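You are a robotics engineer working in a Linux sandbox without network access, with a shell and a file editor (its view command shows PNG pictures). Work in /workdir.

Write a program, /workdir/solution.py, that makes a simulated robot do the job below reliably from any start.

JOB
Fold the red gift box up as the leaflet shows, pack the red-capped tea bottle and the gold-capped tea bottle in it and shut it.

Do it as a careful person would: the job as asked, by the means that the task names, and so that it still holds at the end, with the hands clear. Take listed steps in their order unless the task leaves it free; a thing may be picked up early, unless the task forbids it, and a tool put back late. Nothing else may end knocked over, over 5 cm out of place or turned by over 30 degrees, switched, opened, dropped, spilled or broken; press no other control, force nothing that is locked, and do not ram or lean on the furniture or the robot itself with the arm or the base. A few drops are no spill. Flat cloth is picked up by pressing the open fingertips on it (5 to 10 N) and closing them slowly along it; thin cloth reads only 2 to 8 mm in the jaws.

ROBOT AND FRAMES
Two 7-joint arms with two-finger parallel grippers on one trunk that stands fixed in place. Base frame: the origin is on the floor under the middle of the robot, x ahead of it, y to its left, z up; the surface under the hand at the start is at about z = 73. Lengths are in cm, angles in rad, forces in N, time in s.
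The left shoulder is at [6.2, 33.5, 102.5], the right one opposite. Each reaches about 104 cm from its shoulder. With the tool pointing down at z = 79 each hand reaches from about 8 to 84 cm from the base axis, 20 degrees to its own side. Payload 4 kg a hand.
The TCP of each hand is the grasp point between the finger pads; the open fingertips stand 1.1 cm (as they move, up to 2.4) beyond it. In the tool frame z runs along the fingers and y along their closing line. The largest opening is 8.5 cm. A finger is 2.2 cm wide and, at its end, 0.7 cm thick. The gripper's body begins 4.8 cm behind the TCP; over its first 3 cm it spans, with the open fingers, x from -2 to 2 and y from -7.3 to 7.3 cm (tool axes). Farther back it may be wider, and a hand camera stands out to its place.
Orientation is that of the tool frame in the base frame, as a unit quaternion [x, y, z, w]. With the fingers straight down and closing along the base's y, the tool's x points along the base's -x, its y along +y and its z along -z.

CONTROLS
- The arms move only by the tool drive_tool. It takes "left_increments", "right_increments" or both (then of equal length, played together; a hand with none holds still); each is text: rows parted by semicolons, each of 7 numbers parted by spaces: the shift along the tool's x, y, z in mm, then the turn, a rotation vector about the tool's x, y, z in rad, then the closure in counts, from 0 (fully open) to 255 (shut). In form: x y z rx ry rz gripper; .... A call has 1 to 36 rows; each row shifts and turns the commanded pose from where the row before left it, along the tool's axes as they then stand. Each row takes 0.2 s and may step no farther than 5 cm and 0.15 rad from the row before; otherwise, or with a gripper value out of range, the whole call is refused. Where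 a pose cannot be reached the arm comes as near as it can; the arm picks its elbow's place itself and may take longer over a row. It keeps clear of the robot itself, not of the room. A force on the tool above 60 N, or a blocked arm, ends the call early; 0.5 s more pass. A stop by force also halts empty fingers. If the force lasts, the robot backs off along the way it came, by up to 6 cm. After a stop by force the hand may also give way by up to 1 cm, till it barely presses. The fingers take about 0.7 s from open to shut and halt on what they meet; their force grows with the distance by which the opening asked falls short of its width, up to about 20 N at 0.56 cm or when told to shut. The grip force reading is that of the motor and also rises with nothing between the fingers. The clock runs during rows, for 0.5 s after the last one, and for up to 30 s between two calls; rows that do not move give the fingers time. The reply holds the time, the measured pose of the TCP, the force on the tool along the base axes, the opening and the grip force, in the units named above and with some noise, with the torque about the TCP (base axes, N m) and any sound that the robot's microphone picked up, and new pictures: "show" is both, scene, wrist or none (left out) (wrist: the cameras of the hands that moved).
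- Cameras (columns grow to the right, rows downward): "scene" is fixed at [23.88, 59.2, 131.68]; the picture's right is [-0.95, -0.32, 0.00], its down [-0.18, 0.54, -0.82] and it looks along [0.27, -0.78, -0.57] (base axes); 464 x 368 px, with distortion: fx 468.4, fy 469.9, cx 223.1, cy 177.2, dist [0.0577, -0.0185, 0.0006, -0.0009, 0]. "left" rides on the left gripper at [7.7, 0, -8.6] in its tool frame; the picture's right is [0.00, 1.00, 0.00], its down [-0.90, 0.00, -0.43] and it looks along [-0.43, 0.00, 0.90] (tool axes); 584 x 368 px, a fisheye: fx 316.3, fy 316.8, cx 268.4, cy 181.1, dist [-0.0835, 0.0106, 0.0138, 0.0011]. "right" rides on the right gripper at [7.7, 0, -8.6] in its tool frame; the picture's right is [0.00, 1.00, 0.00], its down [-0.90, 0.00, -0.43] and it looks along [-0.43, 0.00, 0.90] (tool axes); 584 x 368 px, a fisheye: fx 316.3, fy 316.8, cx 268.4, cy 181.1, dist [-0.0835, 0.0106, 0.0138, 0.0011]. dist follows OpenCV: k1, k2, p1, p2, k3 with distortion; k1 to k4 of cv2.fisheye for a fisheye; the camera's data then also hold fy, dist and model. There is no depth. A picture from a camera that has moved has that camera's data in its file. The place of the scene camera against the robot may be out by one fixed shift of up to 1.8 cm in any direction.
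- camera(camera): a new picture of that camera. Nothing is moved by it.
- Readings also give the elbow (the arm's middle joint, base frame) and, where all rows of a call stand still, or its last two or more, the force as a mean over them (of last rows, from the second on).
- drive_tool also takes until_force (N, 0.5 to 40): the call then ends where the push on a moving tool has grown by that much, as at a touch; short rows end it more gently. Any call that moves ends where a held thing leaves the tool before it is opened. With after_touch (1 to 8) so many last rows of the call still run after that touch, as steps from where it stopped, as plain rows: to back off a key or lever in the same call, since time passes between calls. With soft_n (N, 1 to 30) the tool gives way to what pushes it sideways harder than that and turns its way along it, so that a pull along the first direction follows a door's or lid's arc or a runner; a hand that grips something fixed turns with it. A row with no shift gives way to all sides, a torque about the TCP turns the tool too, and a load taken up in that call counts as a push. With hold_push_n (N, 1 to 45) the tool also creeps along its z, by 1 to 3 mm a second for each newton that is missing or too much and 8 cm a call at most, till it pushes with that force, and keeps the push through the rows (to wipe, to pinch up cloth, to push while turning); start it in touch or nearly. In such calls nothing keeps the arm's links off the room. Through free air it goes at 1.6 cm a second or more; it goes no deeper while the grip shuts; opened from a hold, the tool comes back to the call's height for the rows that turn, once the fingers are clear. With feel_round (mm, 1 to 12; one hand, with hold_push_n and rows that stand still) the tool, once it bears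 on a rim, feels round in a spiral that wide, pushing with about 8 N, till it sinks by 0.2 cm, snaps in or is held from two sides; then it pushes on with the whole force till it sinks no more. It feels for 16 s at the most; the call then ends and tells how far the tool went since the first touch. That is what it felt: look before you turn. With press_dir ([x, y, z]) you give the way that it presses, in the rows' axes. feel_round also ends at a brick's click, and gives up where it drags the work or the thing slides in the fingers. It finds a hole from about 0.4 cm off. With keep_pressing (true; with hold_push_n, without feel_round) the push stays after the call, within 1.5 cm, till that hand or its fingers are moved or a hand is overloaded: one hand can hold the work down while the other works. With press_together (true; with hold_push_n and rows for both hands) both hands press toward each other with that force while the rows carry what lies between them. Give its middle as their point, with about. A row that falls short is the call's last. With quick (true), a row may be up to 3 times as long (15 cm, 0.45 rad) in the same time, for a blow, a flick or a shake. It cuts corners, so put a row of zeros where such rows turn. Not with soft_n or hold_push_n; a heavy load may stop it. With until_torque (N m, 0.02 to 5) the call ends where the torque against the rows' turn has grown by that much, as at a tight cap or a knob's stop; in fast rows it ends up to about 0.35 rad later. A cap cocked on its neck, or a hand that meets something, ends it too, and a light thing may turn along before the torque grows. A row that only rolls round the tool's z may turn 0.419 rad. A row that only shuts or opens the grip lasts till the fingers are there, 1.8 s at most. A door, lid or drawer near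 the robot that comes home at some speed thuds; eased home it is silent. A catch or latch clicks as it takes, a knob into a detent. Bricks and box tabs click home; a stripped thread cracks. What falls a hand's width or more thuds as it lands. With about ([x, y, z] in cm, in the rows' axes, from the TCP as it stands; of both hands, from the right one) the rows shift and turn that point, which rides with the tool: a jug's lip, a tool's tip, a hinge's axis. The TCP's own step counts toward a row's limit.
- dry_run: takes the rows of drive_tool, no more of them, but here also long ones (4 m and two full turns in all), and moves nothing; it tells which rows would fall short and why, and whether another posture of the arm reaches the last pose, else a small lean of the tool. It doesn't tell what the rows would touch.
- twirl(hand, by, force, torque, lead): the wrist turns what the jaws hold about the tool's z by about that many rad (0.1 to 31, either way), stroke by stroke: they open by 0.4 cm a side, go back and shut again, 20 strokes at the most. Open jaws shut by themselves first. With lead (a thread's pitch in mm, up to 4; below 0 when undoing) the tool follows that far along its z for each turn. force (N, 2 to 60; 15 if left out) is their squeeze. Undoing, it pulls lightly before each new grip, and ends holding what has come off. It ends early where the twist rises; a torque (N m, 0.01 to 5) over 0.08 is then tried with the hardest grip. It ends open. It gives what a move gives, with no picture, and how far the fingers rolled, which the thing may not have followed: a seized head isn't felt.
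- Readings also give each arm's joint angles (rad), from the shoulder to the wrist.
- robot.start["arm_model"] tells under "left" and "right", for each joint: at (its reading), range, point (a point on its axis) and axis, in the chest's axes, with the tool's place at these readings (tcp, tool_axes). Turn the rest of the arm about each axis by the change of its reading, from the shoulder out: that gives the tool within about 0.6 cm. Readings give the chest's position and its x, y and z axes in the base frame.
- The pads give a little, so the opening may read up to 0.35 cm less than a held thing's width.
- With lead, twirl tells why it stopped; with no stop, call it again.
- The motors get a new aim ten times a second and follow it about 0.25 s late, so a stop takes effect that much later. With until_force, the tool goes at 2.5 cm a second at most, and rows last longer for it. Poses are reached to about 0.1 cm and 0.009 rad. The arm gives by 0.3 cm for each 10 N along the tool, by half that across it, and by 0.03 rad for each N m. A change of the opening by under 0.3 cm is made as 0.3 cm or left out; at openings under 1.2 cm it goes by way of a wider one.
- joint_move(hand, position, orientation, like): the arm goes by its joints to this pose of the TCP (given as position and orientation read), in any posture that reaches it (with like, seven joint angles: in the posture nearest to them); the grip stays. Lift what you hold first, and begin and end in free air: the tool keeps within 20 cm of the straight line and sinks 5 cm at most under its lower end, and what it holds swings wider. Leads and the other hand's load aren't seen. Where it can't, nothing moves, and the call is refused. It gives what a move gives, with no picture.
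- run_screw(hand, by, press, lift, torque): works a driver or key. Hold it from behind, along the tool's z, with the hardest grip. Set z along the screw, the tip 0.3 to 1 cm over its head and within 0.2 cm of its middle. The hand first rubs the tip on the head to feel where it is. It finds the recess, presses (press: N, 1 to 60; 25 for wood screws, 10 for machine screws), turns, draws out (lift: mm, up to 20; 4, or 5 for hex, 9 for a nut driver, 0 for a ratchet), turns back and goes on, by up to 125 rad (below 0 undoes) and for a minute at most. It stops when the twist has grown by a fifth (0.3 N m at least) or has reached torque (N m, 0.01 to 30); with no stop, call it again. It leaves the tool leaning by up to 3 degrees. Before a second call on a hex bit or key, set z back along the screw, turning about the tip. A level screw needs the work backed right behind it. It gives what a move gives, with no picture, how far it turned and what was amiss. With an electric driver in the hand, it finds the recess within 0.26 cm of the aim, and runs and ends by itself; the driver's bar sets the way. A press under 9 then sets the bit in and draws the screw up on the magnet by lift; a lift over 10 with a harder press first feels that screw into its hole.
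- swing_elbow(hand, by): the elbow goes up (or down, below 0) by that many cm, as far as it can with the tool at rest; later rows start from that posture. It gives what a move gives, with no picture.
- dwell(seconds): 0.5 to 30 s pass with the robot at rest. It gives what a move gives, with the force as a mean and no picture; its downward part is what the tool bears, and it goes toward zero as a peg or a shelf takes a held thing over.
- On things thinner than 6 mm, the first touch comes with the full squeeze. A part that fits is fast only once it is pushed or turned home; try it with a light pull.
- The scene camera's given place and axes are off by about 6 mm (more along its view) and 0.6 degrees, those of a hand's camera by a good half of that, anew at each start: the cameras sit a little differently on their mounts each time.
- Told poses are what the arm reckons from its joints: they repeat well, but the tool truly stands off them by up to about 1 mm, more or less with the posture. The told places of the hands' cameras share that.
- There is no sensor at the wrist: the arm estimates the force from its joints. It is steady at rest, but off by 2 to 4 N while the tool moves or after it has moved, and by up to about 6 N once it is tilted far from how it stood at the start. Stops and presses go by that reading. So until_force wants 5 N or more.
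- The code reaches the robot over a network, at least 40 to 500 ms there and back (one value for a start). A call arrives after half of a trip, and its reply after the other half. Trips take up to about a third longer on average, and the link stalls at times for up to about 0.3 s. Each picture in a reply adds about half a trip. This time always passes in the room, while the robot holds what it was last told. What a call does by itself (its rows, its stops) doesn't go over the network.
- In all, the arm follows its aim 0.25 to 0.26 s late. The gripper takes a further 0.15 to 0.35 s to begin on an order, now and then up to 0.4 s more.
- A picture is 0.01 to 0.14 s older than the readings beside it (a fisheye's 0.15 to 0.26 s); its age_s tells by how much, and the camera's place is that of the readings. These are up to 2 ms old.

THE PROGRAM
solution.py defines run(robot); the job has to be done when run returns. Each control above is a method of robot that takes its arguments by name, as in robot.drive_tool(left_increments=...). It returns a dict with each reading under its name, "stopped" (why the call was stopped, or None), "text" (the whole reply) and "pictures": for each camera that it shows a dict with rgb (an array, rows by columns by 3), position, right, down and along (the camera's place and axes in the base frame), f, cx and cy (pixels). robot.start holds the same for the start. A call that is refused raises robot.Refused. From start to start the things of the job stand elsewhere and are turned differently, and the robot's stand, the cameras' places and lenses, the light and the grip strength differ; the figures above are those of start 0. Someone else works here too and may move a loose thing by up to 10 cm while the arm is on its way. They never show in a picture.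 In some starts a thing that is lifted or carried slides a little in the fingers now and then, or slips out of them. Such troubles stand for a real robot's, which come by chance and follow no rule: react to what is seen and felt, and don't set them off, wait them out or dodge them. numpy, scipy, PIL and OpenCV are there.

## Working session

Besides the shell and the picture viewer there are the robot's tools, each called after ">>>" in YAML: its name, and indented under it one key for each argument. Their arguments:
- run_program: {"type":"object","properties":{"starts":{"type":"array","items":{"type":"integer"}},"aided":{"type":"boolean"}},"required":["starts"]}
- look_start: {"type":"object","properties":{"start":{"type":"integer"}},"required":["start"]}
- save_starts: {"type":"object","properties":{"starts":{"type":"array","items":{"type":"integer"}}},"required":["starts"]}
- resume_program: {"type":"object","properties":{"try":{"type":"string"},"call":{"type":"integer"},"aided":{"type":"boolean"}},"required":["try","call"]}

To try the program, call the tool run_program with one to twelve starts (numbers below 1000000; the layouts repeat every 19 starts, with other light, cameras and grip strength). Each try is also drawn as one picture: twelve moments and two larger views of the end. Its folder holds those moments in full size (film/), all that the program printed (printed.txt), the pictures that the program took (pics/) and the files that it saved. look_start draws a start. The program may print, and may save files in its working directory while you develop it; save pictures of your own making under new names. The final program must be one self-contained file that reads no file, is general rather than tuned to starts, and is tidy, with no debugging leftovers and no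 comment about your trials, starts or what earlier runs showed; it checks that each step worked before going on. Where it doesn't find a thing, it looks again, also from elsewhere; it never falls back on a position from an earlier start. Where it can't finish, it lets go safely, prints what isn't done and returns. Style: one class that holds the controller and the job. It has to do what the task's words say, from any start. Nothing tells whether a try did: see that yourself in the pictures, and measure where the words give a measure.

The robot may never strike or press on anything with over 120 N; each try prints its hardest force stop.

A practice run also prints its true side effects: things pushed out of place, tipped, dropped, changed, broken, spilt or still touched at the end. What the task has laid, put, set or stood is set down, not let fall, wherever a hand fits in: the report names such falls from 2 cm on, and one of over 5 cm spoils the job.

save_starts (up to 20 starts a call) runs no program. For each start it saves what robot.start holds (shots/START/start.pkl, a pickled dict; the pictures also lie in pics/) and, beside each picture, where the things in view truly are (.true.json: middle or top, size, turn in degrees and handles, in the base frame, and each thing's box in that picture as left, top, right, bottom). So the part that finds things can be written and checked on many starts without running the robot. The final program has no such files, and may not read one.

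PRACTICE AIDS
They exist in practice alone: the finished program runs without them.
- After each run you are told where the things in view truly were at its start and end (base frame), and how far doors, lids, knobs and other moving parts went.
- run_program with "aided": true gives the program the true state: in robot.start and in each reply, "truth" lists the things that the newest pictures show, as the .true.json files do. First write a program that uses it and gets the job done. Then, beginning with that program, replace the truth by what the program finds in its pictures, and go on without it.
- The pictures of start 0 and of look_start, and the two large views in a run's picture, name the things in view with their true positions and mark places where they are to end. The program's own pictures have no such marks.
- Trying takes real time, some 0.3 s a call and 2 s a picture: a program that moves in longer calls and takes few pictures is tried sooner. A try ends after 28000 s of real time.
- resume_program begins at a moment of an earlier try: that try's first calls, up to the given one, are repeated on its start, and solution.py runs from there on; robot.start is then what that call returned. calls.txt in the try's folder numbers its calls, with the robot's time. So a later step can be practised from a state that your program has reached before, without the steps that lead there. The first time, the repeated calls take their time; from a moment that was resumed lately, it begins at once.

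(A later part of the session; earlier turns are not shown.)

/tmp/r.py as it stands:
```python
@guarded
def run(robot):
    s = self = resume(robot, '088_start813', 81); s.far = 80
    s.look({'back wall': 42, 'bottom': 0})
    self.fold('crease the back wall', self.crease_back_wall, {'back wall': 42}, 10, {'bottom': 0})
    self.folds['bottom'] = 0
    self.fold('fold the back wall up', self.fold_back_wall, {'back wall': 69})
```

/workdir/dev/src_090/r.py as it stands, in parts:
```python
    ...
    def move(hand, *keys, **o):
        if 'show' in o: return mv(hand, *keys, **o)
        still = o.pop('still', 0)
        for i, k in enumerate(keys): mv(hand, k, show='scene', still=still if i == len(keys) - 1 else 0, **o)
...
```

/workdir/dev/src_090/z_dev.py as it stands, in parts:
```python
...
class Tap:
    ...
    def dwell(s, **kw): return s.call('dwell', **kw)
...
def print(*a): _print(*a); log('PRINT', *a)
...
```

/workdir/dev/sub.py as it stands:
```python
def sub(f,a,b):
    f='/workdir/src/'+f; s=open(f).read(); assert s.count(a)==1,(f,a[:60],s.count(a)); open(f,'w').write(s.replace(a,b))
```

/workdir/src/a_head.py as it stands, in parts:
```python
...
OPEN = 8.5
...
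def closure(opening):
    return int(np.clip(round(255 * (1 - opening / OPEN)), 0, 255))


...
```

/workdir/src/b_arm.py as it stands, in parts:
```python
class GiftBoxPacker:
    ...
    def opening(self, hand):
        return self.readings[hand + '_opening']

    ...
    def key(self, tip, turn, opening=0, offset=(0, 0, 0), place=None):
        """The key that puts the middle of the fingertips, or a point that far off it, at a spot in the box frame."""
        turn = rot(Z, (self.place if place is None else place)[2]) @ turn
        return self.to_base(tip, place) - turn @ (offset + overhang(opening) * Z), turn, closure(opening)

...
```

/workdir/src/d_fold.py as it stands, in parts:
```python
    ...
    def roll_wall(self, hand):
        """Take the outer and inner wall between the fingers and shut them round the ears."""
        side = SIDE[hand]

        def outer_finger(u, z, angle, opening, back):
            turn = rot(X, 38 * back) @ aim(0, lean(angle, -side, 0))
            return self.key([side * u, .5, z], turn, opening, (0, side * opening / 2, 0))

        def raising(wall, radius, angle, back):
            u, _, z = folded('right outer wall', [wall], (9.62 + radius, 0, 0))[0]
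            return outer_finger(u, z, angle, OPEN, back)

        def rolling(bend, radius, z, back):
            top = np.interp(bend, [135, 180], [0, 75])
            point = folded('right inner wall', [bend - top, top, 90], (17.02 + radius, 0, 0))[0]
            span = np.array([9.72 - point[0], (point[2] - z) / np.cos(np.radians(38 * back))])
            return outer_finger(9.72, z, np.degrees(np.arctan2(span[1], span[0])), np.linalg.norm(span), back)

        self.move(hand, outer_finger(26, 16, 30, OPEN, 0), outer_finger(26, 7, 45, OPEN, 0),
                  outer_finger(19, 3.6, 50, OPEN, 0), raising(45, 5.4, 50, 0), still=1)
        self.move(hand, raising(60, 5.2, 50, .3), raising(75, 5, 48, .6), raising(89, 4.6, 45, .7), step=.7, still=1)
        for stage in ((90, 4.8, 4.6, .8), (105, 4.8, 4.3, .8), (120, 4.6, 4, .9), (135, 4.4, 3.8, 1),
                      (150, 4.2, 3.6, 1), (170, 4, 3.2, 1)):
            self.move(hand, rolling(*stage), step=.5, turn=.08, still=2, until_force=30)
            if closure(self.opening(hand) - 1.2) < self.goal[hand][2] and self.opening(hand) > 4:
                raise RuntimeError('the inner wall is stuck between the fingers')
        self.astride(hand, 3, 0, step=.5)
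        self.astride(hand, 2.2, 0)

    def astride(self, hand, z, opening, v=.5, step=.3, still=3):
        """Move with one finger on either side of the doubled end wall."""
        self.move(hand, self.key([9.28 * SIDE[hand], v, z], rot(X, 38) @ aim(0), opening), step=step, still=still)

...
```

```bash
cd /workdir; grep -h "roll_wall" runs/097_start1009/log.txt | cut -c1-150; echo; for d in runs/090_* runs/097_*; do echo -n "$(basename $d) "; grep -h "roll_wall" $d/log.txt | sed -E 's/.*F\(([^)]*)\)( o([0-9.]+))?.*/\3/' | tr '\n' ' '; echo; done; grep -n "PRINT" -B8 -A12 runs/097_start1010/log.txt | cut -c1-170 | head -40
```

```text
[211 596s] roll_wall:891 R(10.8 0.5 7.1) F(2 -2 -2) | 
[212 598s] roll_wall:893 R(7.0 -0.8 7.6) F(4 -2 -2) | Rfear=89 Rout=84 Rwing=-2
[213 600s] roll_wall:896 R(7.3 -0.4 6.2) F(1 -1 0) o5.91 | Rin=96 Rout=87
[214 602s] roll_wall:896 R(7.4 -0.1 5.5) F(1 -2 -1) o5.45 | Rin=108 Rout=85
[215 604s] roll_wall:896 R(7.6 0.0 4.8) F(-2 -0 -1) o4.49 J4=2.33 | Rin=122 Rtop=5
[216 606s] roll_wall:896 R(8.0 0.1 4.2) F(-2 -3 -0) o3.33 J4=2.35 | Rin=135 Rout=89
[217 607s] roll_wall:896 R(8.3 0.3 3.9) F(-3 -4 1) o2.77 | Rbear=90 Rin=141 Rout=90 Rtop=11
[218 609s] roll_wall:896 R(8.5 0.3 3.6) F(-4 -4 3) o1.95 | Lfear=86 Rin=134 Rtop=28
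[219 612s] roll_wall:899 R(8.9 0.3 3.3) F(-5 -4 5) o1.25 | Rin=126 Rtop=48
[220 614s] roll_wall:900 R(9.1 0.4 3.2) F(-3 -8 19) o0.92 | @50.3,0.0,-89 Lfear=84 Rin=121 Rtop=58
[286 796s] roll_wall:891 L(-10.8 0.5 7.2) F(1 -4 -0) | Lout=45
[287 798s] roll_wall:893 L(-6.9 -0.9 7.5) F(-1 -4 1) | Lout=87
[288 801s] roll_wall:896 L(-7.3 -0.4 6.2) F(-0 -5 0) o6.17 | Lout=89
[289 803s] roll_wall:896 L(-7.3 -0.1 5.4) F(1 -4 3) o5.41 | Lin=106
[290 805s] roll_wall:896 L(-7.7 0.0 4.7) F(-0 -4 1) o4.49 J4=2.34 | Lin=120 Ltop=5
[291 807s] roll_wall:896 L(-8.1 0.3 4.3) F(-1 -5 4) o3.37 J5=-2.96 | Lbear=90 Lfear=90 Lin=133 Lout=90
[292 808s] roll_wall:896 L(-8.4 0.4 3.9) F(-2 -4 3) o2.64 J5=-3.07 | Lin=141 Ltop=10
[293 811s] roll_wall:896 L(-8.7 0.4 3.6) F(1 -3 6) o2.01 J5=-3.08 | Lin=134 Ltop=28
[294 812s] roll_wall:899 L(-9.1 0.5 3.3) F(3 -3 6) o1.45 J5=-3.07 | Lin=129 Ltop=42
[295 815s] roll_wall:900 L(-9.3 0.6 2.8) F(-2 -3 14) o0.92 J5=-2.98 | Lin=121 Ltop=58

090_start10   6.13 5.49 4.51 3.44 2.69 1.85 0.92 0.92   6.16 5.43 4.37 3.44 2.27 2.60 1.93 1.29 0.92 
090_start104   6.12 5.36 4.45 3.50 2.74 1.71 0.91 0.91   6.16 5.36 4.41 3.46 2.55 1.75 0.91 0.91 
090_start12   6.15 5.37 4.47 3.57 2.73 2.07 1.44 0.93   6.15 5.37 4.41 3.48 2.64 2.01 1.20 0.93 
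090_start14   6.12 5.37 4.44 3.48 2.73 1.80 0.96 0.93   6.15 5.40 4.44 3.48 2.61 1.89 0.93 0.93 
090_start21   6.12 5.32 4.44 3.44 2.67 1.96 0.92 0.92   6.16 5.36 4.40 3.44 2.72 1.96 0.92 0.92 
090_start3   5.92 5.32 4.44 3.52 2.72 2.00 1.36 0.92   6.16 5.45 4.48 4.48 3.28 2.76 2.76 1.96 1.12 0.92 
090_start4   5.91 5.32 4.48 3.51 2.75 2.13 1.32 0.92   6.16 5.21 4.29 3.35 2.73 2.08 1.24 0.92 
090_start5   5.92 5.35 4.47 3.33 2.65 2.05 1.35 0.93   6.15 5.40 4.53 3.45 2.60 2.08 1.20 0.93 
090_start6   6.17 5.47 4.49 3.41 2.71 1.87 1.15 0.91   6.17 5.52 4.39 3.41 2.69 1.97 0.96 0.91 
090_start7   6.12 5.32 4.44 3.44 2.72 1.88 1.04 0.92   6.16 5.40 4.52 3.28 2.64 1.92 0.96 0.92 
090_start813   6.12 5.32 4.44 3.44 2.72 1.88 1.08 0.92   6.16 5.19 4.56 3.49 2.60 1.96 1.08 0.92 
090_start873   5.92 5.36 4.48 3.32 2.68 2.20 1.32 0.92   6.16 5.48 4.52 3.40 2.76 2.00 1.12 0.92 
097_start1003   6.19 5.40 4.27 3.48 2.69 2.16 1.92 1.25 0.91   6.17 5.52 4.56 3.53 2.64 1.97 1.15 0.91 
097_start1009   5.91 5.45 4.49 3.33 2.77 1.95 1.25 0.92   6.17 5.41 4.49 3.37 2.64 2.01 1.45 0.92 
097_start1010   6.12 5.36 4.44 3.48 2.40 2.72 2.04 1.16 0.92   6.16 5.44 5.44 4.48 3.52 3.04 2.80 2.12 1.24 0.92 
097_start1012   5.96 5.36 4.48 3.56 2.76 1.96 1.12 0.92   6.16 5.24 4.40 3.44 2.68 2.72 2.04 1.16 0.92 
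454-    V bottle red 0.42 [50.32 14.88  0.    0.  ] err 0.08
455-[392 1077s] carry:1094 L(-15.1 -0.6 13.8) F(1 0 1) | 
456-[393 1080s] carry:1095 L(-15.1 -0.6 12.7) F(1 0 1) o3.96 | 
457-[394 1080s] watch:614 | 
458-   ! taken
459-    V hover shift 0.00 gain 1.000
460-[395 1082s] bring:1086 L(-13.9 -0.5 22.1) F(0 0 0) | red@54.5,24.7,76.1 t88
461-   ! stopped in row 5 (left hand): the held thing left the tool; the commanded pose is now the measured one
462:PRINT While trying to pack the red-capped bottle: stopped in row 5 (left hand): the held thing left the tool; the commanded pose is now the measured one.
463-[396 1084s] withdraw:365 L(-13.9 -0.5 22.0) F(0 0 -0) R(17.6 2.8 32.4) F(1 -0 0) | red@61.0,24.2,75.8 t90
464-[397 1087s] rise:341 L(-17.4 -4.5 31.6) F(0 1 -1) R(17.6 2.8 32.4) F(1 -0 1) | 
465-[398 1088s] straighten:348 L(-17.4 -4.5 31.5) F(0 1 -1) | 
466-[399 1089s] straighten:348 R(17.6 2.8 32.4) F(1 -1 2) | 
467-[400 1091s] take:584 L(-17.4 -4.5 31.5) F(0 1 -1) R(17.6 2.8 32.4) F(1 -1 2) | 
468-    V box 50.8,-0.2,269.8 err -0.08 0.04 -0.2 agree 0.73
469-    V bottle red 0.00 [59.52 19.48  0.    0.  ] err 4.95
470-    V bottle red 0.07 [ 62.25  18.54  90.   283.8 ] err 5.80
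471-[401 1095s] rise:341 L(-34.4 -1.2 37.8) F(-1 -0 -0) R(34.1 -0.9 37.8) F(-1 1 -0) | 
472-[402 1097s] straighten:348 L(-34.4 -1.2 37.8) F(-1 0 0) | 
473-[403 1099s] straighten:348 R(34.1 -0.9 37.8) F(-1 1 -1) | 
474-[404 1100s] take:584 L(-34.4 -1.2 37.8) F(-1 0 0) R(34.1 -0.9 37.8) F(-1 1 -1) | 
--
651-[536 1425s] shut_lid:1036 R(3.4 -4.6 6.6) F(-1 -1 8) | lid=91 tuck=89
652-[537 1431s] shut_lid:1037 | 
653-[538 1434s] shut_lid:1038 R(3.5 -4.7 21.1) F(0 -0 1) | 
654-[539 1438s] rise:341 L(-17.2 -5.1 31.6) F(-1 1 -2) R(17.6 3.2 32.3) F(1 -1 1) | 
655-[540 1445s] straighten:348 L(-17.1 -5.0 31.5) F(0 1 -0) | 
656-[541 1447s] straighten:348 R(17.7 3.3 32.3) F(-0 -1 1) | 
657-[542 1448s] take:584 L(-17.1 -5.0 31.5) F(0 1 -0) R(17.7 3.3 32.4) F(0 -1 1) | 
658-    V box 50.7,-0.3,266.9 err -0.06 0.06 -0.1 agree 1.03 lid=89(91) tuck=88(89)
659:PRINT The box is folded up, packed with both bottles and shut.
660-END 
```

```bash
cd /workdir; for n in 1009 1012; do ls runs/091_start$n/pics/*.png | sed 's/.*\///; s/.png//; s/_left/L/; s/_right/R/' | tr '\n' ' '; echo; echo; done; ls runs/097_start1009/pics/*.png | sed 's/.*\///; s/.png//; s/_left/L/; s/_right/R/' | tr '\n' ' '
```

```text
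000L 000R 000_scene 009L 009R 014L 014R 020L 020R 026L 026R 027R 042L 042R 043L 057L 057R 063L 063R 064L 064R 094L 094R 095R 106L 106R 107L 107R 127L 127R 128L 128R 141L 141R 142R 152L 152R 153L 153R 172L 172R 173L 173R 192L 192R 193L 193R 218L 218R 219L 219R 238L 238R 239L 239R 249R 289L 289R 290L 290R 314L 314R 316L 316R 334L 334R 335R 349L 349R 350R 396L 396R 397L 397R 410L 410R 411L 411R 424L 424R 425L 425R 440L 440R 441L 452L 452R 453L 456R 466L 466R 468L 477L 477R 478R 489L 489R 490R 494L 503L 503R 505L 530L 530R 531L 531R 542L 542R 543L 543R 561L 561R 

000L 000R 000_scene 009L 009R 014L 014R 020L 020R 026L 026R 027R 041L 041R 043L 057L 057R 062L 062R 064L 064R 093L 093R 094R 105L 105R 106L 106R 126L 126R 127L 127R 140L 140R 141R 152L 152R 153L 153R 172L 172R 173L 173R 191L 191R 193L 193R 218L 218R 219L 219R 238L 238R 239L 239R 249R 262L 262R 263L 263R 273R 314L 314R 315L 315R 340L 340R 341L 341R 359L 359R 360R 399L 399R 400L 400R 413L 413R 414L 414R 426L 426R 427L 427R 442L 442R 443L 455L 455R 456L 459R 468L 468R 470L 480L 480R 481R 492L 492R 493R 496L 505L 505R 508L 517L 517R 518L 518R 530L 530R 531L 531R 548L 548R 

000L 000R 000_scene 009L 009R 014L 014R 019L 019R 025L 025R 031L 031R 032R 047L 047R 048L 063L 063R 068L 068R 069L 069R 099L 099R 100R 111L 111R 112L 112R 131L 131R 132L 132R 146L 146R 147R 157L 157R 158L 158R 177L 177R 178L 178R 197L 197R 198L 198R 223L 223R 224L 224R 243L 243R 244L 244R 254R 286L 286R 287L 287R 312L 312R 313L 313R 331L 331R 332R 374L 374R 375L 375R 387L 387R 388L 388R 401L 401R 402L 402R 417L 417R 418L 430L 430R 431L 434R 443L 443R 445L 455L 455R 456R 467L 467R 468R 471L 481L 481R 483L 492L 492R 493L 493R 505L 505R 506L 506R 523L 523R 
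```

```bash
cd /workdir; sed -n 198,232p runs/091_start1012/calls.txt | tr '\n' ';'; echo; echo; sed -n 272,345p runs/091_start1009/calls.txt | tr '\n' ';'; echo; grep -n "brace_walls\|roll_wall\|take:" runs/097_start1012/log.txt | sed -n 14,42p | cut -c1-120; python3 -c "
import cv2,numpy as np
R=lambda n,f:cv2.imread('runs/091_start%d/pics/%s.png'%(n,f))
cv2.imwrite('/tmp/a.png',np.vstack([np.hstack([R(1012,'249_right'),R(1012,'262_right')]),np.hstack([R(1009,'334_left'),R(1009,'335_right')]),np.hstack([R(1009,'349_left'),R(1009,'349_right')])]))"
```

```text
198 529.7 s drive_tool;199 533.8 s drive_tool;200 536.0 s drive_tool;201 538.8 s drive_tool;202 541.0 s drive_tool;203 543.7 s drive_tool;204 546.2 s drive_tool;205 547.2 s joint_move;206 548.4 s drive_tool;207 552.7 s drive_tool;208 555.5 s drive_tool;209 558.0 s drive_tool;210 560.0 s drive_tool;211 561.5 s drive_tool;212 563.0 s drive_tool;213 564.6 s drive_tool;214 571.3 s drive_tool;215 575.0 s drive_tool;216 577.4 s joint_move;217 585.9 s joint_move;218 587.0 s drive_tool;219 591.1 s drive_tool;220 594.0 s drive_tool;221 598.2 s drive_tool;222 600.3 s drive_tool;223 603.1 s drive_tool;224 605.3 s drive_tool;225 608.0 s drive_tool;226 611.2 s drive_tool;227 612.7 s joint_move;228 613.8 s drive_tool;229 617.5 s drive_tool;230 620.2 s drive_tool;231 622.0 s drive_tool;232 623.5 s drive_tool;

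272 749.5 s drive_tool;273 756.4 s dwell;274 759.1 s drive_tool;275 762.5 s drive_tool;276 766.9 s drive_tool;277 769.3 s drive_tool;278 775.2 s dwell;279 779.2 s drive_tool;280 781.4 s drive_tool;281 784.7 s drive_tool;282 788.4 s drive_tool;283 790.5 s joint_move;284 792.5 s joint_move;285 793.8 s drive_tool;286 797.9 s drive_tool;287 799.8 s drive_tool;288 801.9 s drive_tool;289 805.4 s drive_tool;290 808.3 s drive_tool;291 810.2 s drive_tool;292 811.9 s drive_tool;293 814.1 s drive_tool;294 815.8 s drive_tool;295 822.2 s drive_tool;296 826.3 s drive_tool;297 834.7 s joint_move;298 836.1 s joint_move;299 837.3 s drive_tool;300 841.9 s drive_tool;301 843.8 s drive_tool;302 845.8 s drive_tool;303 849.7 s drive_tool;304 852.6 s drive_tool;305 854.5 s drive_tool;306 856.2 s drive_tool;307 858.1 s drive_tool;308 859.7 s drive_tool;309 861.4 s drive_tool;310 863.6 s drive_tool;311 865.8 s drive_tool;312 868.0 s drive_tool;313 870.1 s drive_tool;314 871.8 s drive_tool;315 874.1 s drive_tool;316 876.2 s drive_tool;317 878.1 s drive_tool;318 879.8 s drive_tool;319 881.5 s drive_tool;320 883.2 s drive_tool;321 887.1 s dwell;322 888.8 s drive_tool;323 890.9 s drive_tool;324 893.6 s drive_tool;325 897.5 s dwell;326 900.6 s drive_tool;327 903.1 s drive_tool;328 909.0 s drive_tool;329 910.9 s drive_tool;330 912.1 s drive_tool;331 913.2 s drive_tool;332 914.3 s drive_tool;333 915.5 s drive_tool;334 916.6 s drive_tool;335 917.8 s drive_tool;336 918.9 s drive_tool;337 920.0 s drive_tool;338 921.2 s drive_tool;339 922.4 s drive_tool;340 923.5 s drive_tool;341 924.5 s drive_tool;342 932.6 s joint_move;343 937.0 s joint_move;344 938.3 s drive_tool;345 941.8 s drive_tool;
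163:[141 363s] take:584 L(-17.4 -4.5 31.6) F(-1 -0 0) R(17.6 2.8 32.5) F(-1 -0 1) | 
183:[158 423s] take:584 L(-17.4 -4.5 31.5) F(-2 0 -1) R(17.6 2.7 32.4) F(1 1 1) | 
210:[182 478s] take:584 L(-17.4 -4.5 31.6) F(-2 -0 -1) R(17.6 2.8 32.4) F(1 1 0) | 
231:[200 533s] take:584 L(-17.5 -4.5 31.5) F(-2 0 -1) R(17.6 2.7 32.4) F(-0 -0 0) | 
235:[202 539s] brace_walls:864 L(-7.1 3.2 9.0) F(-1 2 0) o6.36 | 
236:[203 544s] brace_walls:865 L(-7.0 0.4 7.4) F(-2 -1 12) o6.44 | Lbear=86 Rbear=88 bwall=92
237:[204 546s] brace_walls:866 R(-6.0 -10.9 3.5) F(1 0 0) | 
238:[205 548s] brace_walls:867 R(-6.0 -7.7 5.5) F(0 -4 0) | fwall=91
239:[206 551s] brace_walls:868 L(-6.9 0.4 6.9) F(-2 0 20) o6.40 J7=3.06 | 
240:[207 554s] brace_walls:869 R(6.0 -13.9 16.0) F(1 0 0) | 
243:[210 559s] take:584 R(17.5 2.7 32.4) F(0 0 1) | 
245:[211 562s] roll_wall:891 R(10.8 0.5 7.1) F(0 1 0) | Rout=44
246:[212 566s] roll_wall:893 R(6.9 -0.8 7.6) F(3 1 2) | Lbear=88 Rfear=89 Rin=86 Rout=85 fwall=90
247:[213 568s] roll_wall:896 R(7.2 -0.4 6.1) F(1 -1 1) o5.96 | Lbear=82 Lfear=85 Rin=94 Rout=89
248:[214 570s] roll_wall:896 R(7.3 -0.2 5.4) F(0 -0 1) o5.36 | Rin=108 Rtop=4
249:[215 572s] roll_wall:896 R(7.7 -0.0 4.7) F(1 -0 1) o4.48 J4=2.34 | Rin=122 Rout=87
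250:[216 574s] roll_wall:896 R(8.0 0.2 4.3) F(-1 -0 1) o3.56 J4=2.36 | Rin=134 Rout=89 Rtop=6 Rwing=-2
251:[217 575s] roll_wall:896 R(8.2 0.3 3.8) F(-3 -0 0) o2.76 | Rbear=90 Rin=141 Rout=90 Rtop=9
252:[218 577s] roll_wall:896 R(8.6 0.3 3.5) F(-6 -3 2) o1.96 | Rin=133 Rtop=30
253:[219 580s] roll_wall:899 R(9.1 0.4 3.2) F(-3 -3 3) o1.12 | @50.1,0.0,-89 Rin=126 Rtop=51
254:[220 582s] roll_wall:900 R(9.1 0.4 3.1) F(0 -6 17) o0.92 | Rin=122 Rtop=58
287:[250 649s] take:584 L(-17.4 -4.6 31.5) F(-2 -1 -1) R(17.6 2.8 32.4) F(-1 0 0) | 
314:[274 704s] take:584 L(-17.7 -4.1 31.6) F(-2 0 -1) R(17.5 2.4 32.3) F(-1 -0 -0) | 
335:[292 759s] take:584 L(-17.6 -4.2 31.6) F(-2 0 -1) R(17.5 2.4 32.4) F(-0 0 -0) | 
341:[296 770s] roll_wall:891 L(-10.8 0.5 7.2) F(-1 -0 -1) | Lout=46
342:[297 772s] roll_wall:893 L(-6.9 -0.9 7.5) F(-3 1 -1) | Lout=87
343:[298 774s] roll_wall:896 L(-7.3 -0.4 6.2) F(-5 1 1) o6.16 J4=2.33 | 
344:[299 777s] roll_wall:896 L(-7.4 -0.2 5.4) F(-4 1 -3) o5.24 J4=2.33 | Lin=107 Lout=89
345:[300 778s] roll_wall:896 L(-7.6 0.0 4.8) F(-2 1 1) o4.40 J4=2.37 | Lfear=90 Lin=120 Ltop=5
```

View /tmp/a.png

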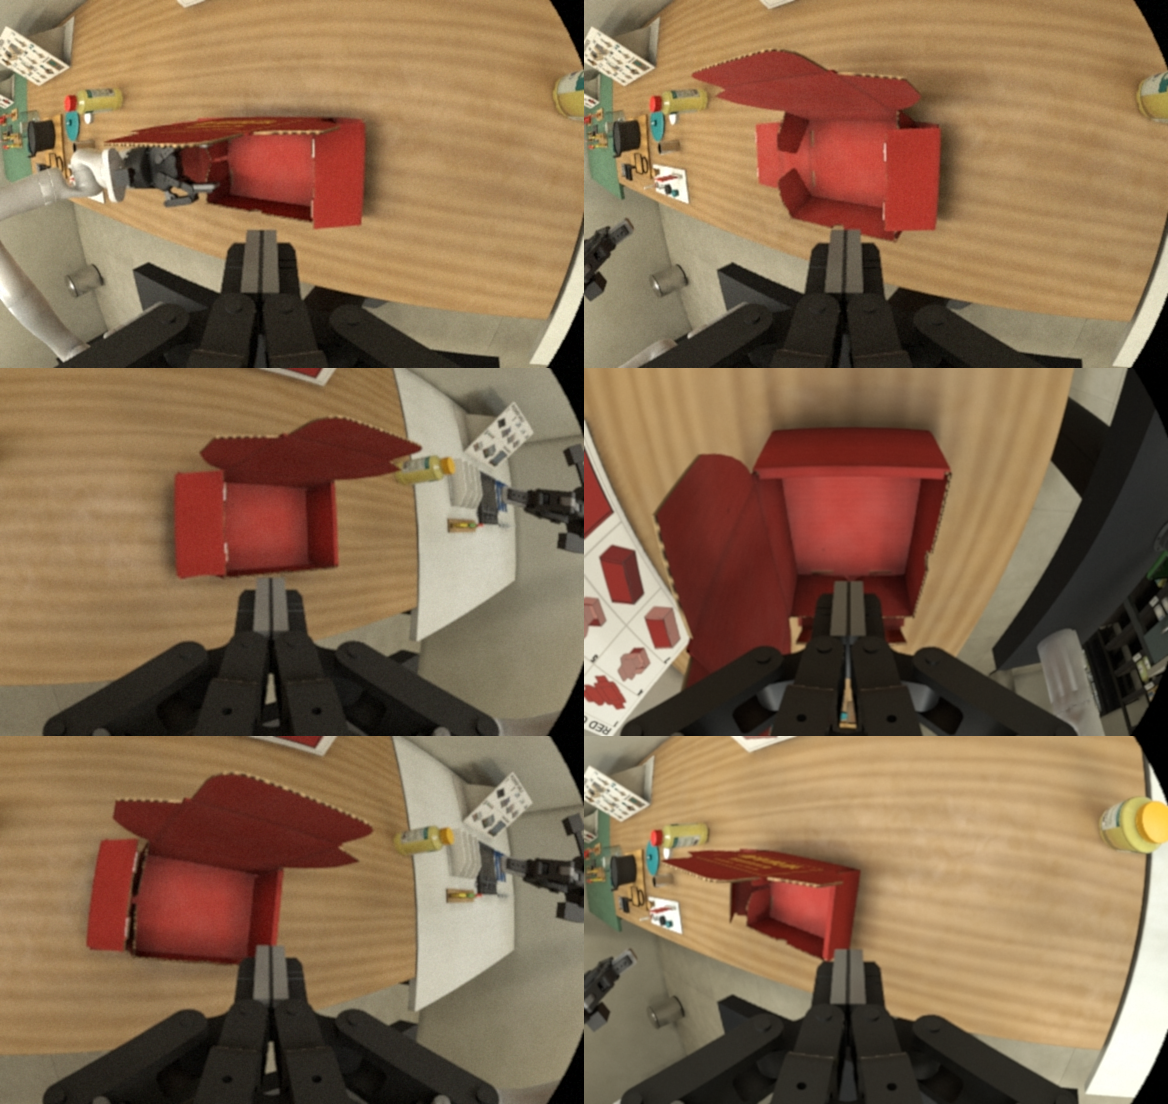

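```bash
cd /workdir; cat > solution.py <<'E'
def run(robot):
    s=robot.start
    print('\n'.join(l[:200] for l in s['text'].split('\n') if not any(k in l for k in ('chest','elbow','joint','orientation','torque'))))
    for t in s.get('truth') or []:
        if any(k in t['name'] for k in ('inner','outer','top','ear')) or t['name']=='red gift box': print(t['name'][13:],t.get('now'),t.get('centre'))
    for i in range(2):
        r=robot.dwell(seconds=1); print(r['left_opening'],r['right_opening'],r['left_finger_force'],r['right_finger_force'])
E
```

```text
(no output)
```

>>> resume_program:
  try: "091_start1012"
  call: 213
  aided: true

```text
start 1012: the program ran to its end; ended at 568 s after 2 calls; force stops 0; side effects: gift box left front ear is still touched; gift box left back ear is still touched; gift box right inner is still touched; picture: runs/098_start1012/film.png
truly, at the start (base frame, cm): red gift box middle [44.6, -0.3, 73.1], turned -62.0 degrees; red-capped tea bottle middle [37.5, 29.9, 80.3], turned -120.0 degrees; red gift box inside top [45.0, -0.1, 73.3], turned -62.0 degrees; gold-capped tea bottle middle [44.8, -33.6, 80.3], turned 114.0 degrees; gold bottle cap middle [44.8, -33.6, 87.2], turned 114.0 degrees; red bottle cap middle [37.5, 29.9, 87.2], turned -120.0 degrees; red gift box right inner wall middle [54.3, -18.2, 73.1], turned to 0.0 degrees (shut 90.0, open 0.0); red gift box right wall top middle [52.5, -15.0, 73.1], turned to 0.0 degrees (shut 90.0, open 0.0); red gift box right front ear middle [41.7, -15.9, 73.1], turned to -0.0 degrees (shut 90.0, open 0.0); red gift box right outer wall middle [50.8, -11.8, 73.1], turned to 0.0 degrees (shut 90.0, open 0.0); red gift box left back ear middle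 [47.5, 15.2, 73.1], turned to 0.0 degrees (shut 90.0, open 0.0); red gift box left outer wall middle [38.4, 11.1, 73.1], turned to 0.0 degrees (shut 90.0, open 0.0); red gift box left wall top middle [36.7, 14.4, 73.1], turned to 0.0 degrees (shut 90.0, open 0.0); red gift box right back ear middle [59.2, -6.4, 73.1], turned to 0.0 degrees (shut 90.0, open 0.0); red gift box left inner wall middle [35.0, 17.6, 73.1], turned to 0.0 degrees (shut 90.0, open 0.0); red gift box back wall middle [53.5, 4.5, 73.1], turned to -0.0 degrees (shut 90.0, open 0.0)
truly, at the end (base frame, cm): red gift box middle [50.2, -0.1, 73.1], turned -89.0 degrees; red-capped tea bottle middle [62.8, 45.1, 80.3], turned -120.0 degrees; red gift box inside top [50.6, -0.1, 73.3], turned -89.0 degrees; gold-capped tea bottle middle [63.0, -44.5, 80.3], turned 114.0 degrees; red gift box right inner wall middle [50.3, -7.6, 78.3], turned to 135.8 degrees (shut 90.0, open 0.0); red gift box right wall top middle [50.3, -10.0, 80.2], turned to -1.4 degrees (shut 90.0, open 0.0); red gift box right outer wall middle [50.3, -9.9, 76.5], turned to 87.8 degrees (shut 90.0, open 0.0); red gift box right front ear middle [46.6, -9.5, 76.4], turned to 89.4 degrees (shut 90.0, open 0.0); red gift box left back ear middle [53.6, 9.3, 76.3], turned to 89.3 degrees (shut 90.0, open 0.0); red gift box left front ear middle [46.3, 9.4, 76.4], turned to 84.7 degrees (shut 90.0, open 0.0); red gift box right back ear middle [54.0, -9.4, 76.3], turned to 89.5 degrees (shut 90.0, open 0.0); red gift box left outer wall middle [49.9, 12.9, 73.2], turned to 0.1 degrees (shut 90.0, open 0.0); red gift box left lid wing middle [57.9, 11.1, 86.4], turned to 0.4 degrees (shut 90.0, open 0.0); red gift box front wall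 middle [43.4, -0.2, 76.5], turned to 89.1 degrees (shut 90.0, open 0.0); red gift box left wall top middle [49.9, 16.6, 73.2], turned to 0.0 degrees (shut 90.0, open 0.0); red gift box back wall middle [56.8, 0.0, 76.5], turned to 90.6 degrees (shut 90.0, open 0.0)
truly, parts that move: red gift box right inner wall turns from 90 (shut) to 0 (open) degrees: 0 at the start, 0 to 154.6 on the way, 135.8 at the end; red gift box right wall top turns from 90 (shut) to 0 (open) degrees: 0 at the start, -1.4 to 13.8 on the way, -1.4 at the end; red gift box right front ear turns from 90 (shut) to 0 (open) degrees: -0 at the start, -0.7 to 150.7 on the way, 89.4 at the end; red gift box right outer wall turns from 90 (shut) to 0 (open) degrees: 0 at the start, 0 to 87.8 on the way, 87.8 at the end; red gift box left back ear turns from 90 (shut) to 0 (open) degrees: 0 at the start, -0.4 to 152.1 on the way, 89.3 at the end; red gift box left outer wall turns from 90 (shut) to 0 (open) degrees: 0 at the start, 0 to 0.8 on the way, 0.1 at the end; red gift box left wall top turns from 90 (shut) to 0 (open) degrees: 0 at the start, 0 to 0 on the way, 0 at the end; red gift box right back ear turns from 90 (shut) to 0 (open) degrees: 0 at the start, -0.4 to 145.3 on the way, 89.5 at the end
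clock: 564.6
left_position: [50.3, 8.61, 80.31]
left_contact_force: [6.5, 1.0, 20.8]
left_mean force: [6.57, 0.94, 20.89]
left_opening: 6.32
left_finger_force: 0.0
right_position: [48.67, -8.5, 79.54]
right_contact_force: [-9.8, 2.3, 18.4]
right_mean force: [-9.84, 1.8, 18.01]
right_opening: 4.04
right_finger_force: 21.5
 None [50.1, -0.1, 73.1]
right inner wall 132.3 [50.2, -7.5, 78.5]
right wall top -0.6 [50.2, -10.1, 80.2]
right outer wall 86.8 [50.2, -9.9, 76.5]
right front ear 89.4 [46.5, -9.4, 76.4]
left back ear 88.3 [53.6, 9.3, 76.3]
left front ear 85.5 [46.3, 9.4, 76.4]
right back ear 89.5 [53.8, -9.4, 76.3]
left outer wall 0.1 [50.0, 12.9, 73.2]
left wall top 0.0 [49.9, 16.6, 73.2]
6.32 3.88 0.1 23.2
6.36 3.72 0.1 24.4
```

>>> resume_program:
  try: "091_start1009"
  call: 294
  aided: true

```text
start 1009: the program ran to its end; ended at 820 s after 2 calls; force stops 0; side effects: gift box right side is still touched; gift box right roll is still touched; gift box left side is still touched; gift box left inner is still touched; picture: runs/099_start1009/film.png
truly, at the start (base frame, cm): red gift box middle [46.3, 5.5, 73.1], turned -88.0 degrees; red-capped tea bottle middle [64.8, 30.3, 80.3], turned 122.0 degrees; red gift box inside top [46.7, 5.5, 73.3], turned -88.0 degrees; gold-capped tea bottle middle [43.6, -25.8, 80.3], turned -37.0 degrees; gold bottle cap middle [43.6, -25.8, 87.2], turned -37.0 degrees; red tasting sign middle [42.0, 67.0, 77.4], turned -90.0 degrees; tap button middle [36.5, 68.7, 74.8], turned -90.0 degrees; tap collar middle [36.8, 75.0, 74.5], turned -90.0 degrees; red gift box right inner wall middle [46.9, -14.9, 73.1], turned to 0.0 degrees (shut 90.0, open 0.0); red gift box right wall top middle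 [46.8, -11.2, 73.1], turned to 0.0 degrees (shut 90.0, open 0.0); drying board middle [39.0, 75.5, 74.2], turned -90.0 degrees; red gift box right outer wall middle [46.6, -7.5, 73.1], turned to 0.0 degrees (shut 90.0, open 0.0); ice tube middle [51.0, 66.5, 76.3], turned -90.0 degrees; red gift box right back ear middle [56.5, -6.6, 73.1], turned to 0.0 degrees (shut 90.0, open 0.0); tap plunger middle [36.8, 86.5, 76.7], turned -90.0 degrees; red gift box right front ear middle [36.7, -7.1, 73.1], turned to -0.0 degrees (shut 90.0, open 0.0)
truly, at the end (base frame, cm): red gift box middle [50.7, -0.3, 73.2], turned -91.0 degrees; red-capped tea bottle middle [62.9, 45.0, 80.3], turned 122.0 degrees; red gift box inside top [51.1, -0.3, 73.3], turned -91.0 degrees; gold-capped tea bottle middle [62.9, -39.4, 80.3], turned -37.0 degrees; red gift box left wall top middle [50.8, 9.3, 80.2], turned to 6.4 degrees (shut 90.0, open 0.0); red gift box left inner wall middle [50.8, 7.1, 78.0], turned to 134.0 degrees (shut 90.0, open 0.0); red gift box right wall top middle [50.5, -9.6, 79.8], turned to 91.9 degrees (shut 90.0, open 0.0); red gift box left outer wall middle [50.8, 9.3, 76.5], turned to 89.9 degrees (shut 90.0, open 0.0); red gift box left front ear middle [47.0, 9.1, 76.5], turned to 89.6 degrees (shut 90.0, open 0.0); red gift box left back ear middle [54.6, 8.9, 76.5], turned to 89.6 degrees (shut 90.0, open 0.0); red gift box right outer wall middle [50.5, -9.9, 76.5], turned to 90.4 degrees (shut 90.0, open 0.0); red gift box right inner wall middle [50.5, -9.2, 76.5], turned to 87.5 degrees (shut 90.0, open 0.0); red gift box right back ear middle [54.3, -9.7, 76.5], turned to 90.0 degrees (shut 90.0, open 0.0); red gift box right front ear middle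 [46.7, -9.5, 76.5], turned to 90.0 degrees (shut 90.0, open 0.0); red gift box right lid wing middle [57.7, -11.5, 86.5], turned to -1.4 degrees (shut 90.0, open 0.0); red gift box front wall middle [43.8, -0.2, 76.5], turned to 87.9 degrees (shut 90.0, open 0.0)
truly, parts that move: red gift box right inner wall turns from 90 (shut) to 0 (open) degrees: 0 at the start, 0 to 154.6 on the way, 87.5 at the end; red gift box right wall top turns from 90 (shut) to 0 (open) degrees: 0 at the start, 0 to 93.1 on the way, 91.9 at the end; red gift box right outer wall turns from 90 (shut) to 0 (open) degrees: 0 at the start, -0.1 to 90.5 on the way, 90.4 at the end; red gift box right back ear turns from 90 (shut) to 0 (open) degrees: 0 at the start, -0.2 to 145.9 on the way, 90 at the end; red gift box right front ear turns from 90 (shut) to 0 (open) degrees: -0 at the start, -0 to 148.4 on the way, 90 at the end; red gift box left outer wall turns from 90 (shut) to 0 (open) degrees: 0 at the start, 0 to 89.9 on the way, 89.9 at the end; red gift box left wall top turns from 90 (shut) to 0 (open) degrees: 0 at the start, -0.9 to 14 on the way, 6.4 at the end; red gift box left front ear turns from 90 (shut) to 0 (open) degrees: -0 at the start, -0 to 150.9 on the way, 89.6 at the end
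clock: 815.8
left_position: [49.44, 8.06, 79.47]
left_contact_force: [-4.7, -2.8, 7.0]
left_mean force: [-4.64, -2.74, 6.92]
left_opening: 5.21
left_finger_force: 19.4
right_position: [50.58, -10.35, 82.3]
right_contact_force: [-4.8, -3.0, 17.2]
right_mean force: [-4.89, -3.12, 17.32]
right_opening: 0.0
right_finger_force: 9.7
 None [50.6, -0.3, 73.1]
left inner wall 124.6 [50.7, 7.2, 79.0]
right wall top 91.9 [50.5, -9.6, 79.8]
left wall top -0.7 [50.8, 10.1, 80.2]
left outer wall 83.3 [50.8, 9.7, 76.5]
left front ear 89.6 [47.0, 9.0, 76.5]
right outer wall 90.4 [50.5, -9.9, 76.5]
right inner wall 87.5 [50.5, -9.2, 76.5]
left back ear 90.0 [54.5, 8.9, 76.5]
right back ear 90.0 [54.3, -9.7, 76.5]
right front ear 90.0 [46.7, -9.6, 76.5]
4.88 0.0 19.7 9.7
3.27 0.0 2.4 10.3
```

```bash
cd /workdir; cat src/r.py; cat > /tmp/e.py <<'E'
import sys; sys.path.insert(0,'dev')
from sub import sub
sub('d_fold.py',"""        self.move(hand, outer_finger(26, 16, 30, OPEN, 0), outer_finger(26, 7, 45, OPEN, 0),
                  outer_finger(19, 3.6, 50, OPEN, 0), raising(45, 5.4, 50, 0), still=1)
        self.move(hand, raising(60, 5.2, 50, .3), raising(75, 5, 48, .6), raising(89, 4.6, 45, .7), step=.7, still=1)
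""","""        way_in = (outer_finger(26, 16, 30, OPEN, 0), outer_finger(26, 7, 45, OPEN, 0),
                  outer_finger(19, 3.6, 50, OPEN, 0), raising(45, 5.4, 50, 0))
        way_up = raising(60, 5.2, 50, .3), raising(75, 5, 48, .6), raising(89, 4.6, 45, .7)
        self.move(hand, *way_in, still=1)
        self.move(hand, *way_up, step=.7, still=1)
""")
sub('d_fold.py',"""            self.move(hand, rolling(*stage), step=.5, turn=.08, still=2, until_force=30)
            if closure(self.opening(hand) - 1.2) < self.goal[hand][2] and self.opening(hand) > 4:
                raise RuntimeError('the inner wall is stuck between the fingers')
        self.astride(hand, 3, 0, step=.5)
        self.astride(hand, 2.2, 0)
""",'''            if not self.close_in(hand, rolling(*stage)):
                self.move(hand, *(way_in + way_up)[::-1], step=1)
                raise RuntimeError('the inner wall is stuck between the fingers')
        self.astride(hand, 3, 0, step=.5)
        self.astride(hand, 2.2, 0)

    def close_in(self, hand, key):
        """Narrow the grip to a key, easing it when a fingertip sticks on the card; tells whether it got there."""
        before = self.goal[hand]
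        for _ in range(4):
            self.move(hand, key, step=.5, turn=.08, still=2, until_force=30)
            if closure(self.opening(hand) - .8) > key[2] or self.opening(hand) < 3:
                return True
            self.move(hand, before, step=.5, turn=.08, still=3)
        return False
''')
E
python3 /tmp/e.py
```

```text
def resume(robot, run=None, n=0):
    s = Dev(robot); s.robot.n = n
    for c in ('scene', 'left', 'right'): s.robot.camera(camera=c)
    s.attempt = lambda what, step, look, done, tries=2: GiftBoxPacker.attempt(s, what, step, look, done, min(tries, 2))
    s.place, s.folds = s.truth(); s.far = 80; s.near = 30; s.room = np.full(CELLS.shape[:2], 10.)
    if run:
        R = [r for r in pickle.load(open('/workdir/runs/%s/records.pkl' % run, 'rb'))]
        r = next(r for r in R if r['n'] > n); s.mounts, s.bottles, s.place, s.folds = r['mounts'], r['bottles'], r['place'], r['folds']
    for h in SIDE:
        if s.goal[h][2] > 238 and s.opening(h) < .5: s.goal[h] = (*s.goal[h][:2], 255)
    return s
def guarded(f):
    def run(robot):
        try: f(robot)
        except Exception as e: log(traceback.format_exc()[-300:]); _print('CRASH', repr(e)[:150])
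    return run
def watchful(s):
    """one key a call, each with the truth"""
    mv = s.move
    def move(hand, *keys, **o):
        if 'show' in o: return mv(hand, *keys, **o)
        still = o.pop('still', 0)
        for i, k in enumerate(keys): mv(hand, k, show='scene', still=still if i == len(keys) - 1 else 0, **o)
    s.move = move
```

```bash
cd /workdir; grep -n "def roll_wall" -A48 src/d_fold.py; cat dev/sub.py; ls runs | tail -3
```

```text
230:    def roll_wall(self, hand):
231-        """Take the outer and inner wall between the fingers and shut them round the ears."""
232-        side = SIDE[hand]
233-
234-        def outer_finger(u, z, angle, opening, back):
235-            turn = rot(X, 38 * back) @ aim(0, lean(angle, -side, 0))
236-            return self.key([side * u, .5, z], turn, opening, (0, side * opening / 2, 0))
237-
238-        def raising(wall, radius, angle, back):
239-            u, _, z = folded('right outer wall', [wall], (9.62 + radius, 0, 0))[0]
240-            return outer_finger(u, z, angle, OPEN, back)
241-
242-        def rolling(bend, radius, z, back):
243-            top = np.interp(bend, [135, 180], [0, 75])
244-            point = folded('right inner wall', [bend - top, top, 90], (17.02 + radius, 0, 0))[0]
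245-            span = np.array([9.72 - point[0], (point[2] - z) / np.cos(np.radians(38 * back))])
246-            return outer_finger(9.72, z, np.degrees(np.arctan2(span[1], span[0])), np.linalg.norm(span), back)
247-
248-        way_in = (outer_finger(26, 16, 30, OPEN, 0), outer_finger(26, 7, 45, OPEN, 0),
249-                  outer_finger(19, 3.6, 50, OPEN, 0), raising(45, 5.4, 50, 0))
250-        way_up = raising(60, 5.2, 50, .3), raising(75, 5, 48, .6), raising(89, 4.6, 45, .7)
251-        self.move(hand, *way_in, still=1)
252-        self.move(hand, *way_up, step=.7, still=1)
253-        for stage in ((90, 4.8, 4.6, .8), (105, 4.8, 4.3, .8), (120, 4.6, 4, .9), (135, 4.4, 3.8, 1),
254-                      (150, 4.2, 3.6, 1), (170, 4, 3.2, 1)):
255-            if not self.close_in(hand, rolling(*stage)):
256-                self.move(hand, *(way_in + way_up)[::-1], step=1)
257-                raise RuntimeError('the inner wall is stuck between the fingers')
258-        self.astride(hand, 3, 0, step=.5)
259-        self.astride(hand, 2.2, 0)
260-
261-    def close_in(self, hand, key):
262-        """Narrow the grip to a key, easing it when a fingertip sticks on the card; tells whether it got there."""
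263-        before = self.goal[hand]
264-        for _ in range(4):
265-            self.move(hand, key, step=.5, turn=.08, still=2, until_force=30)
266-            if closure(self.opening(hand) - .8) > key[2] or self.opening(hand) < 3:
267-                return True
268-            self.move(hand, before, step=.5, turn=.08, still=3)
269-        return False
270-
271-    def astride(self, hand, z, opening, v=.5, step=.3, still=3):
272-        """Move with one finger on either side of the doubled end wall."""
273-        self.move(hand, self.key([9.28 * SIDE[hand], v, z], rot(X, 38) @ aim(0), opening), step=step, still=still)
274-
275-    def latch_wall(self, hand):
276-        """Pinch the doubled wall, press on its top with the palm till both tabs click in, and press them home."""
277-        self.clicks = 0
278-        for opening in (.8, .9, .72, .8):
def sub(f,a,b):
    f='/workdir/src/'+f; s=open(f).read(); assert s.count(a)==1,(f,a[:60],s.count(a)); open(f,'w').write(s.replace(a,b))
097_start1012
098_start1012
099_start1009
```

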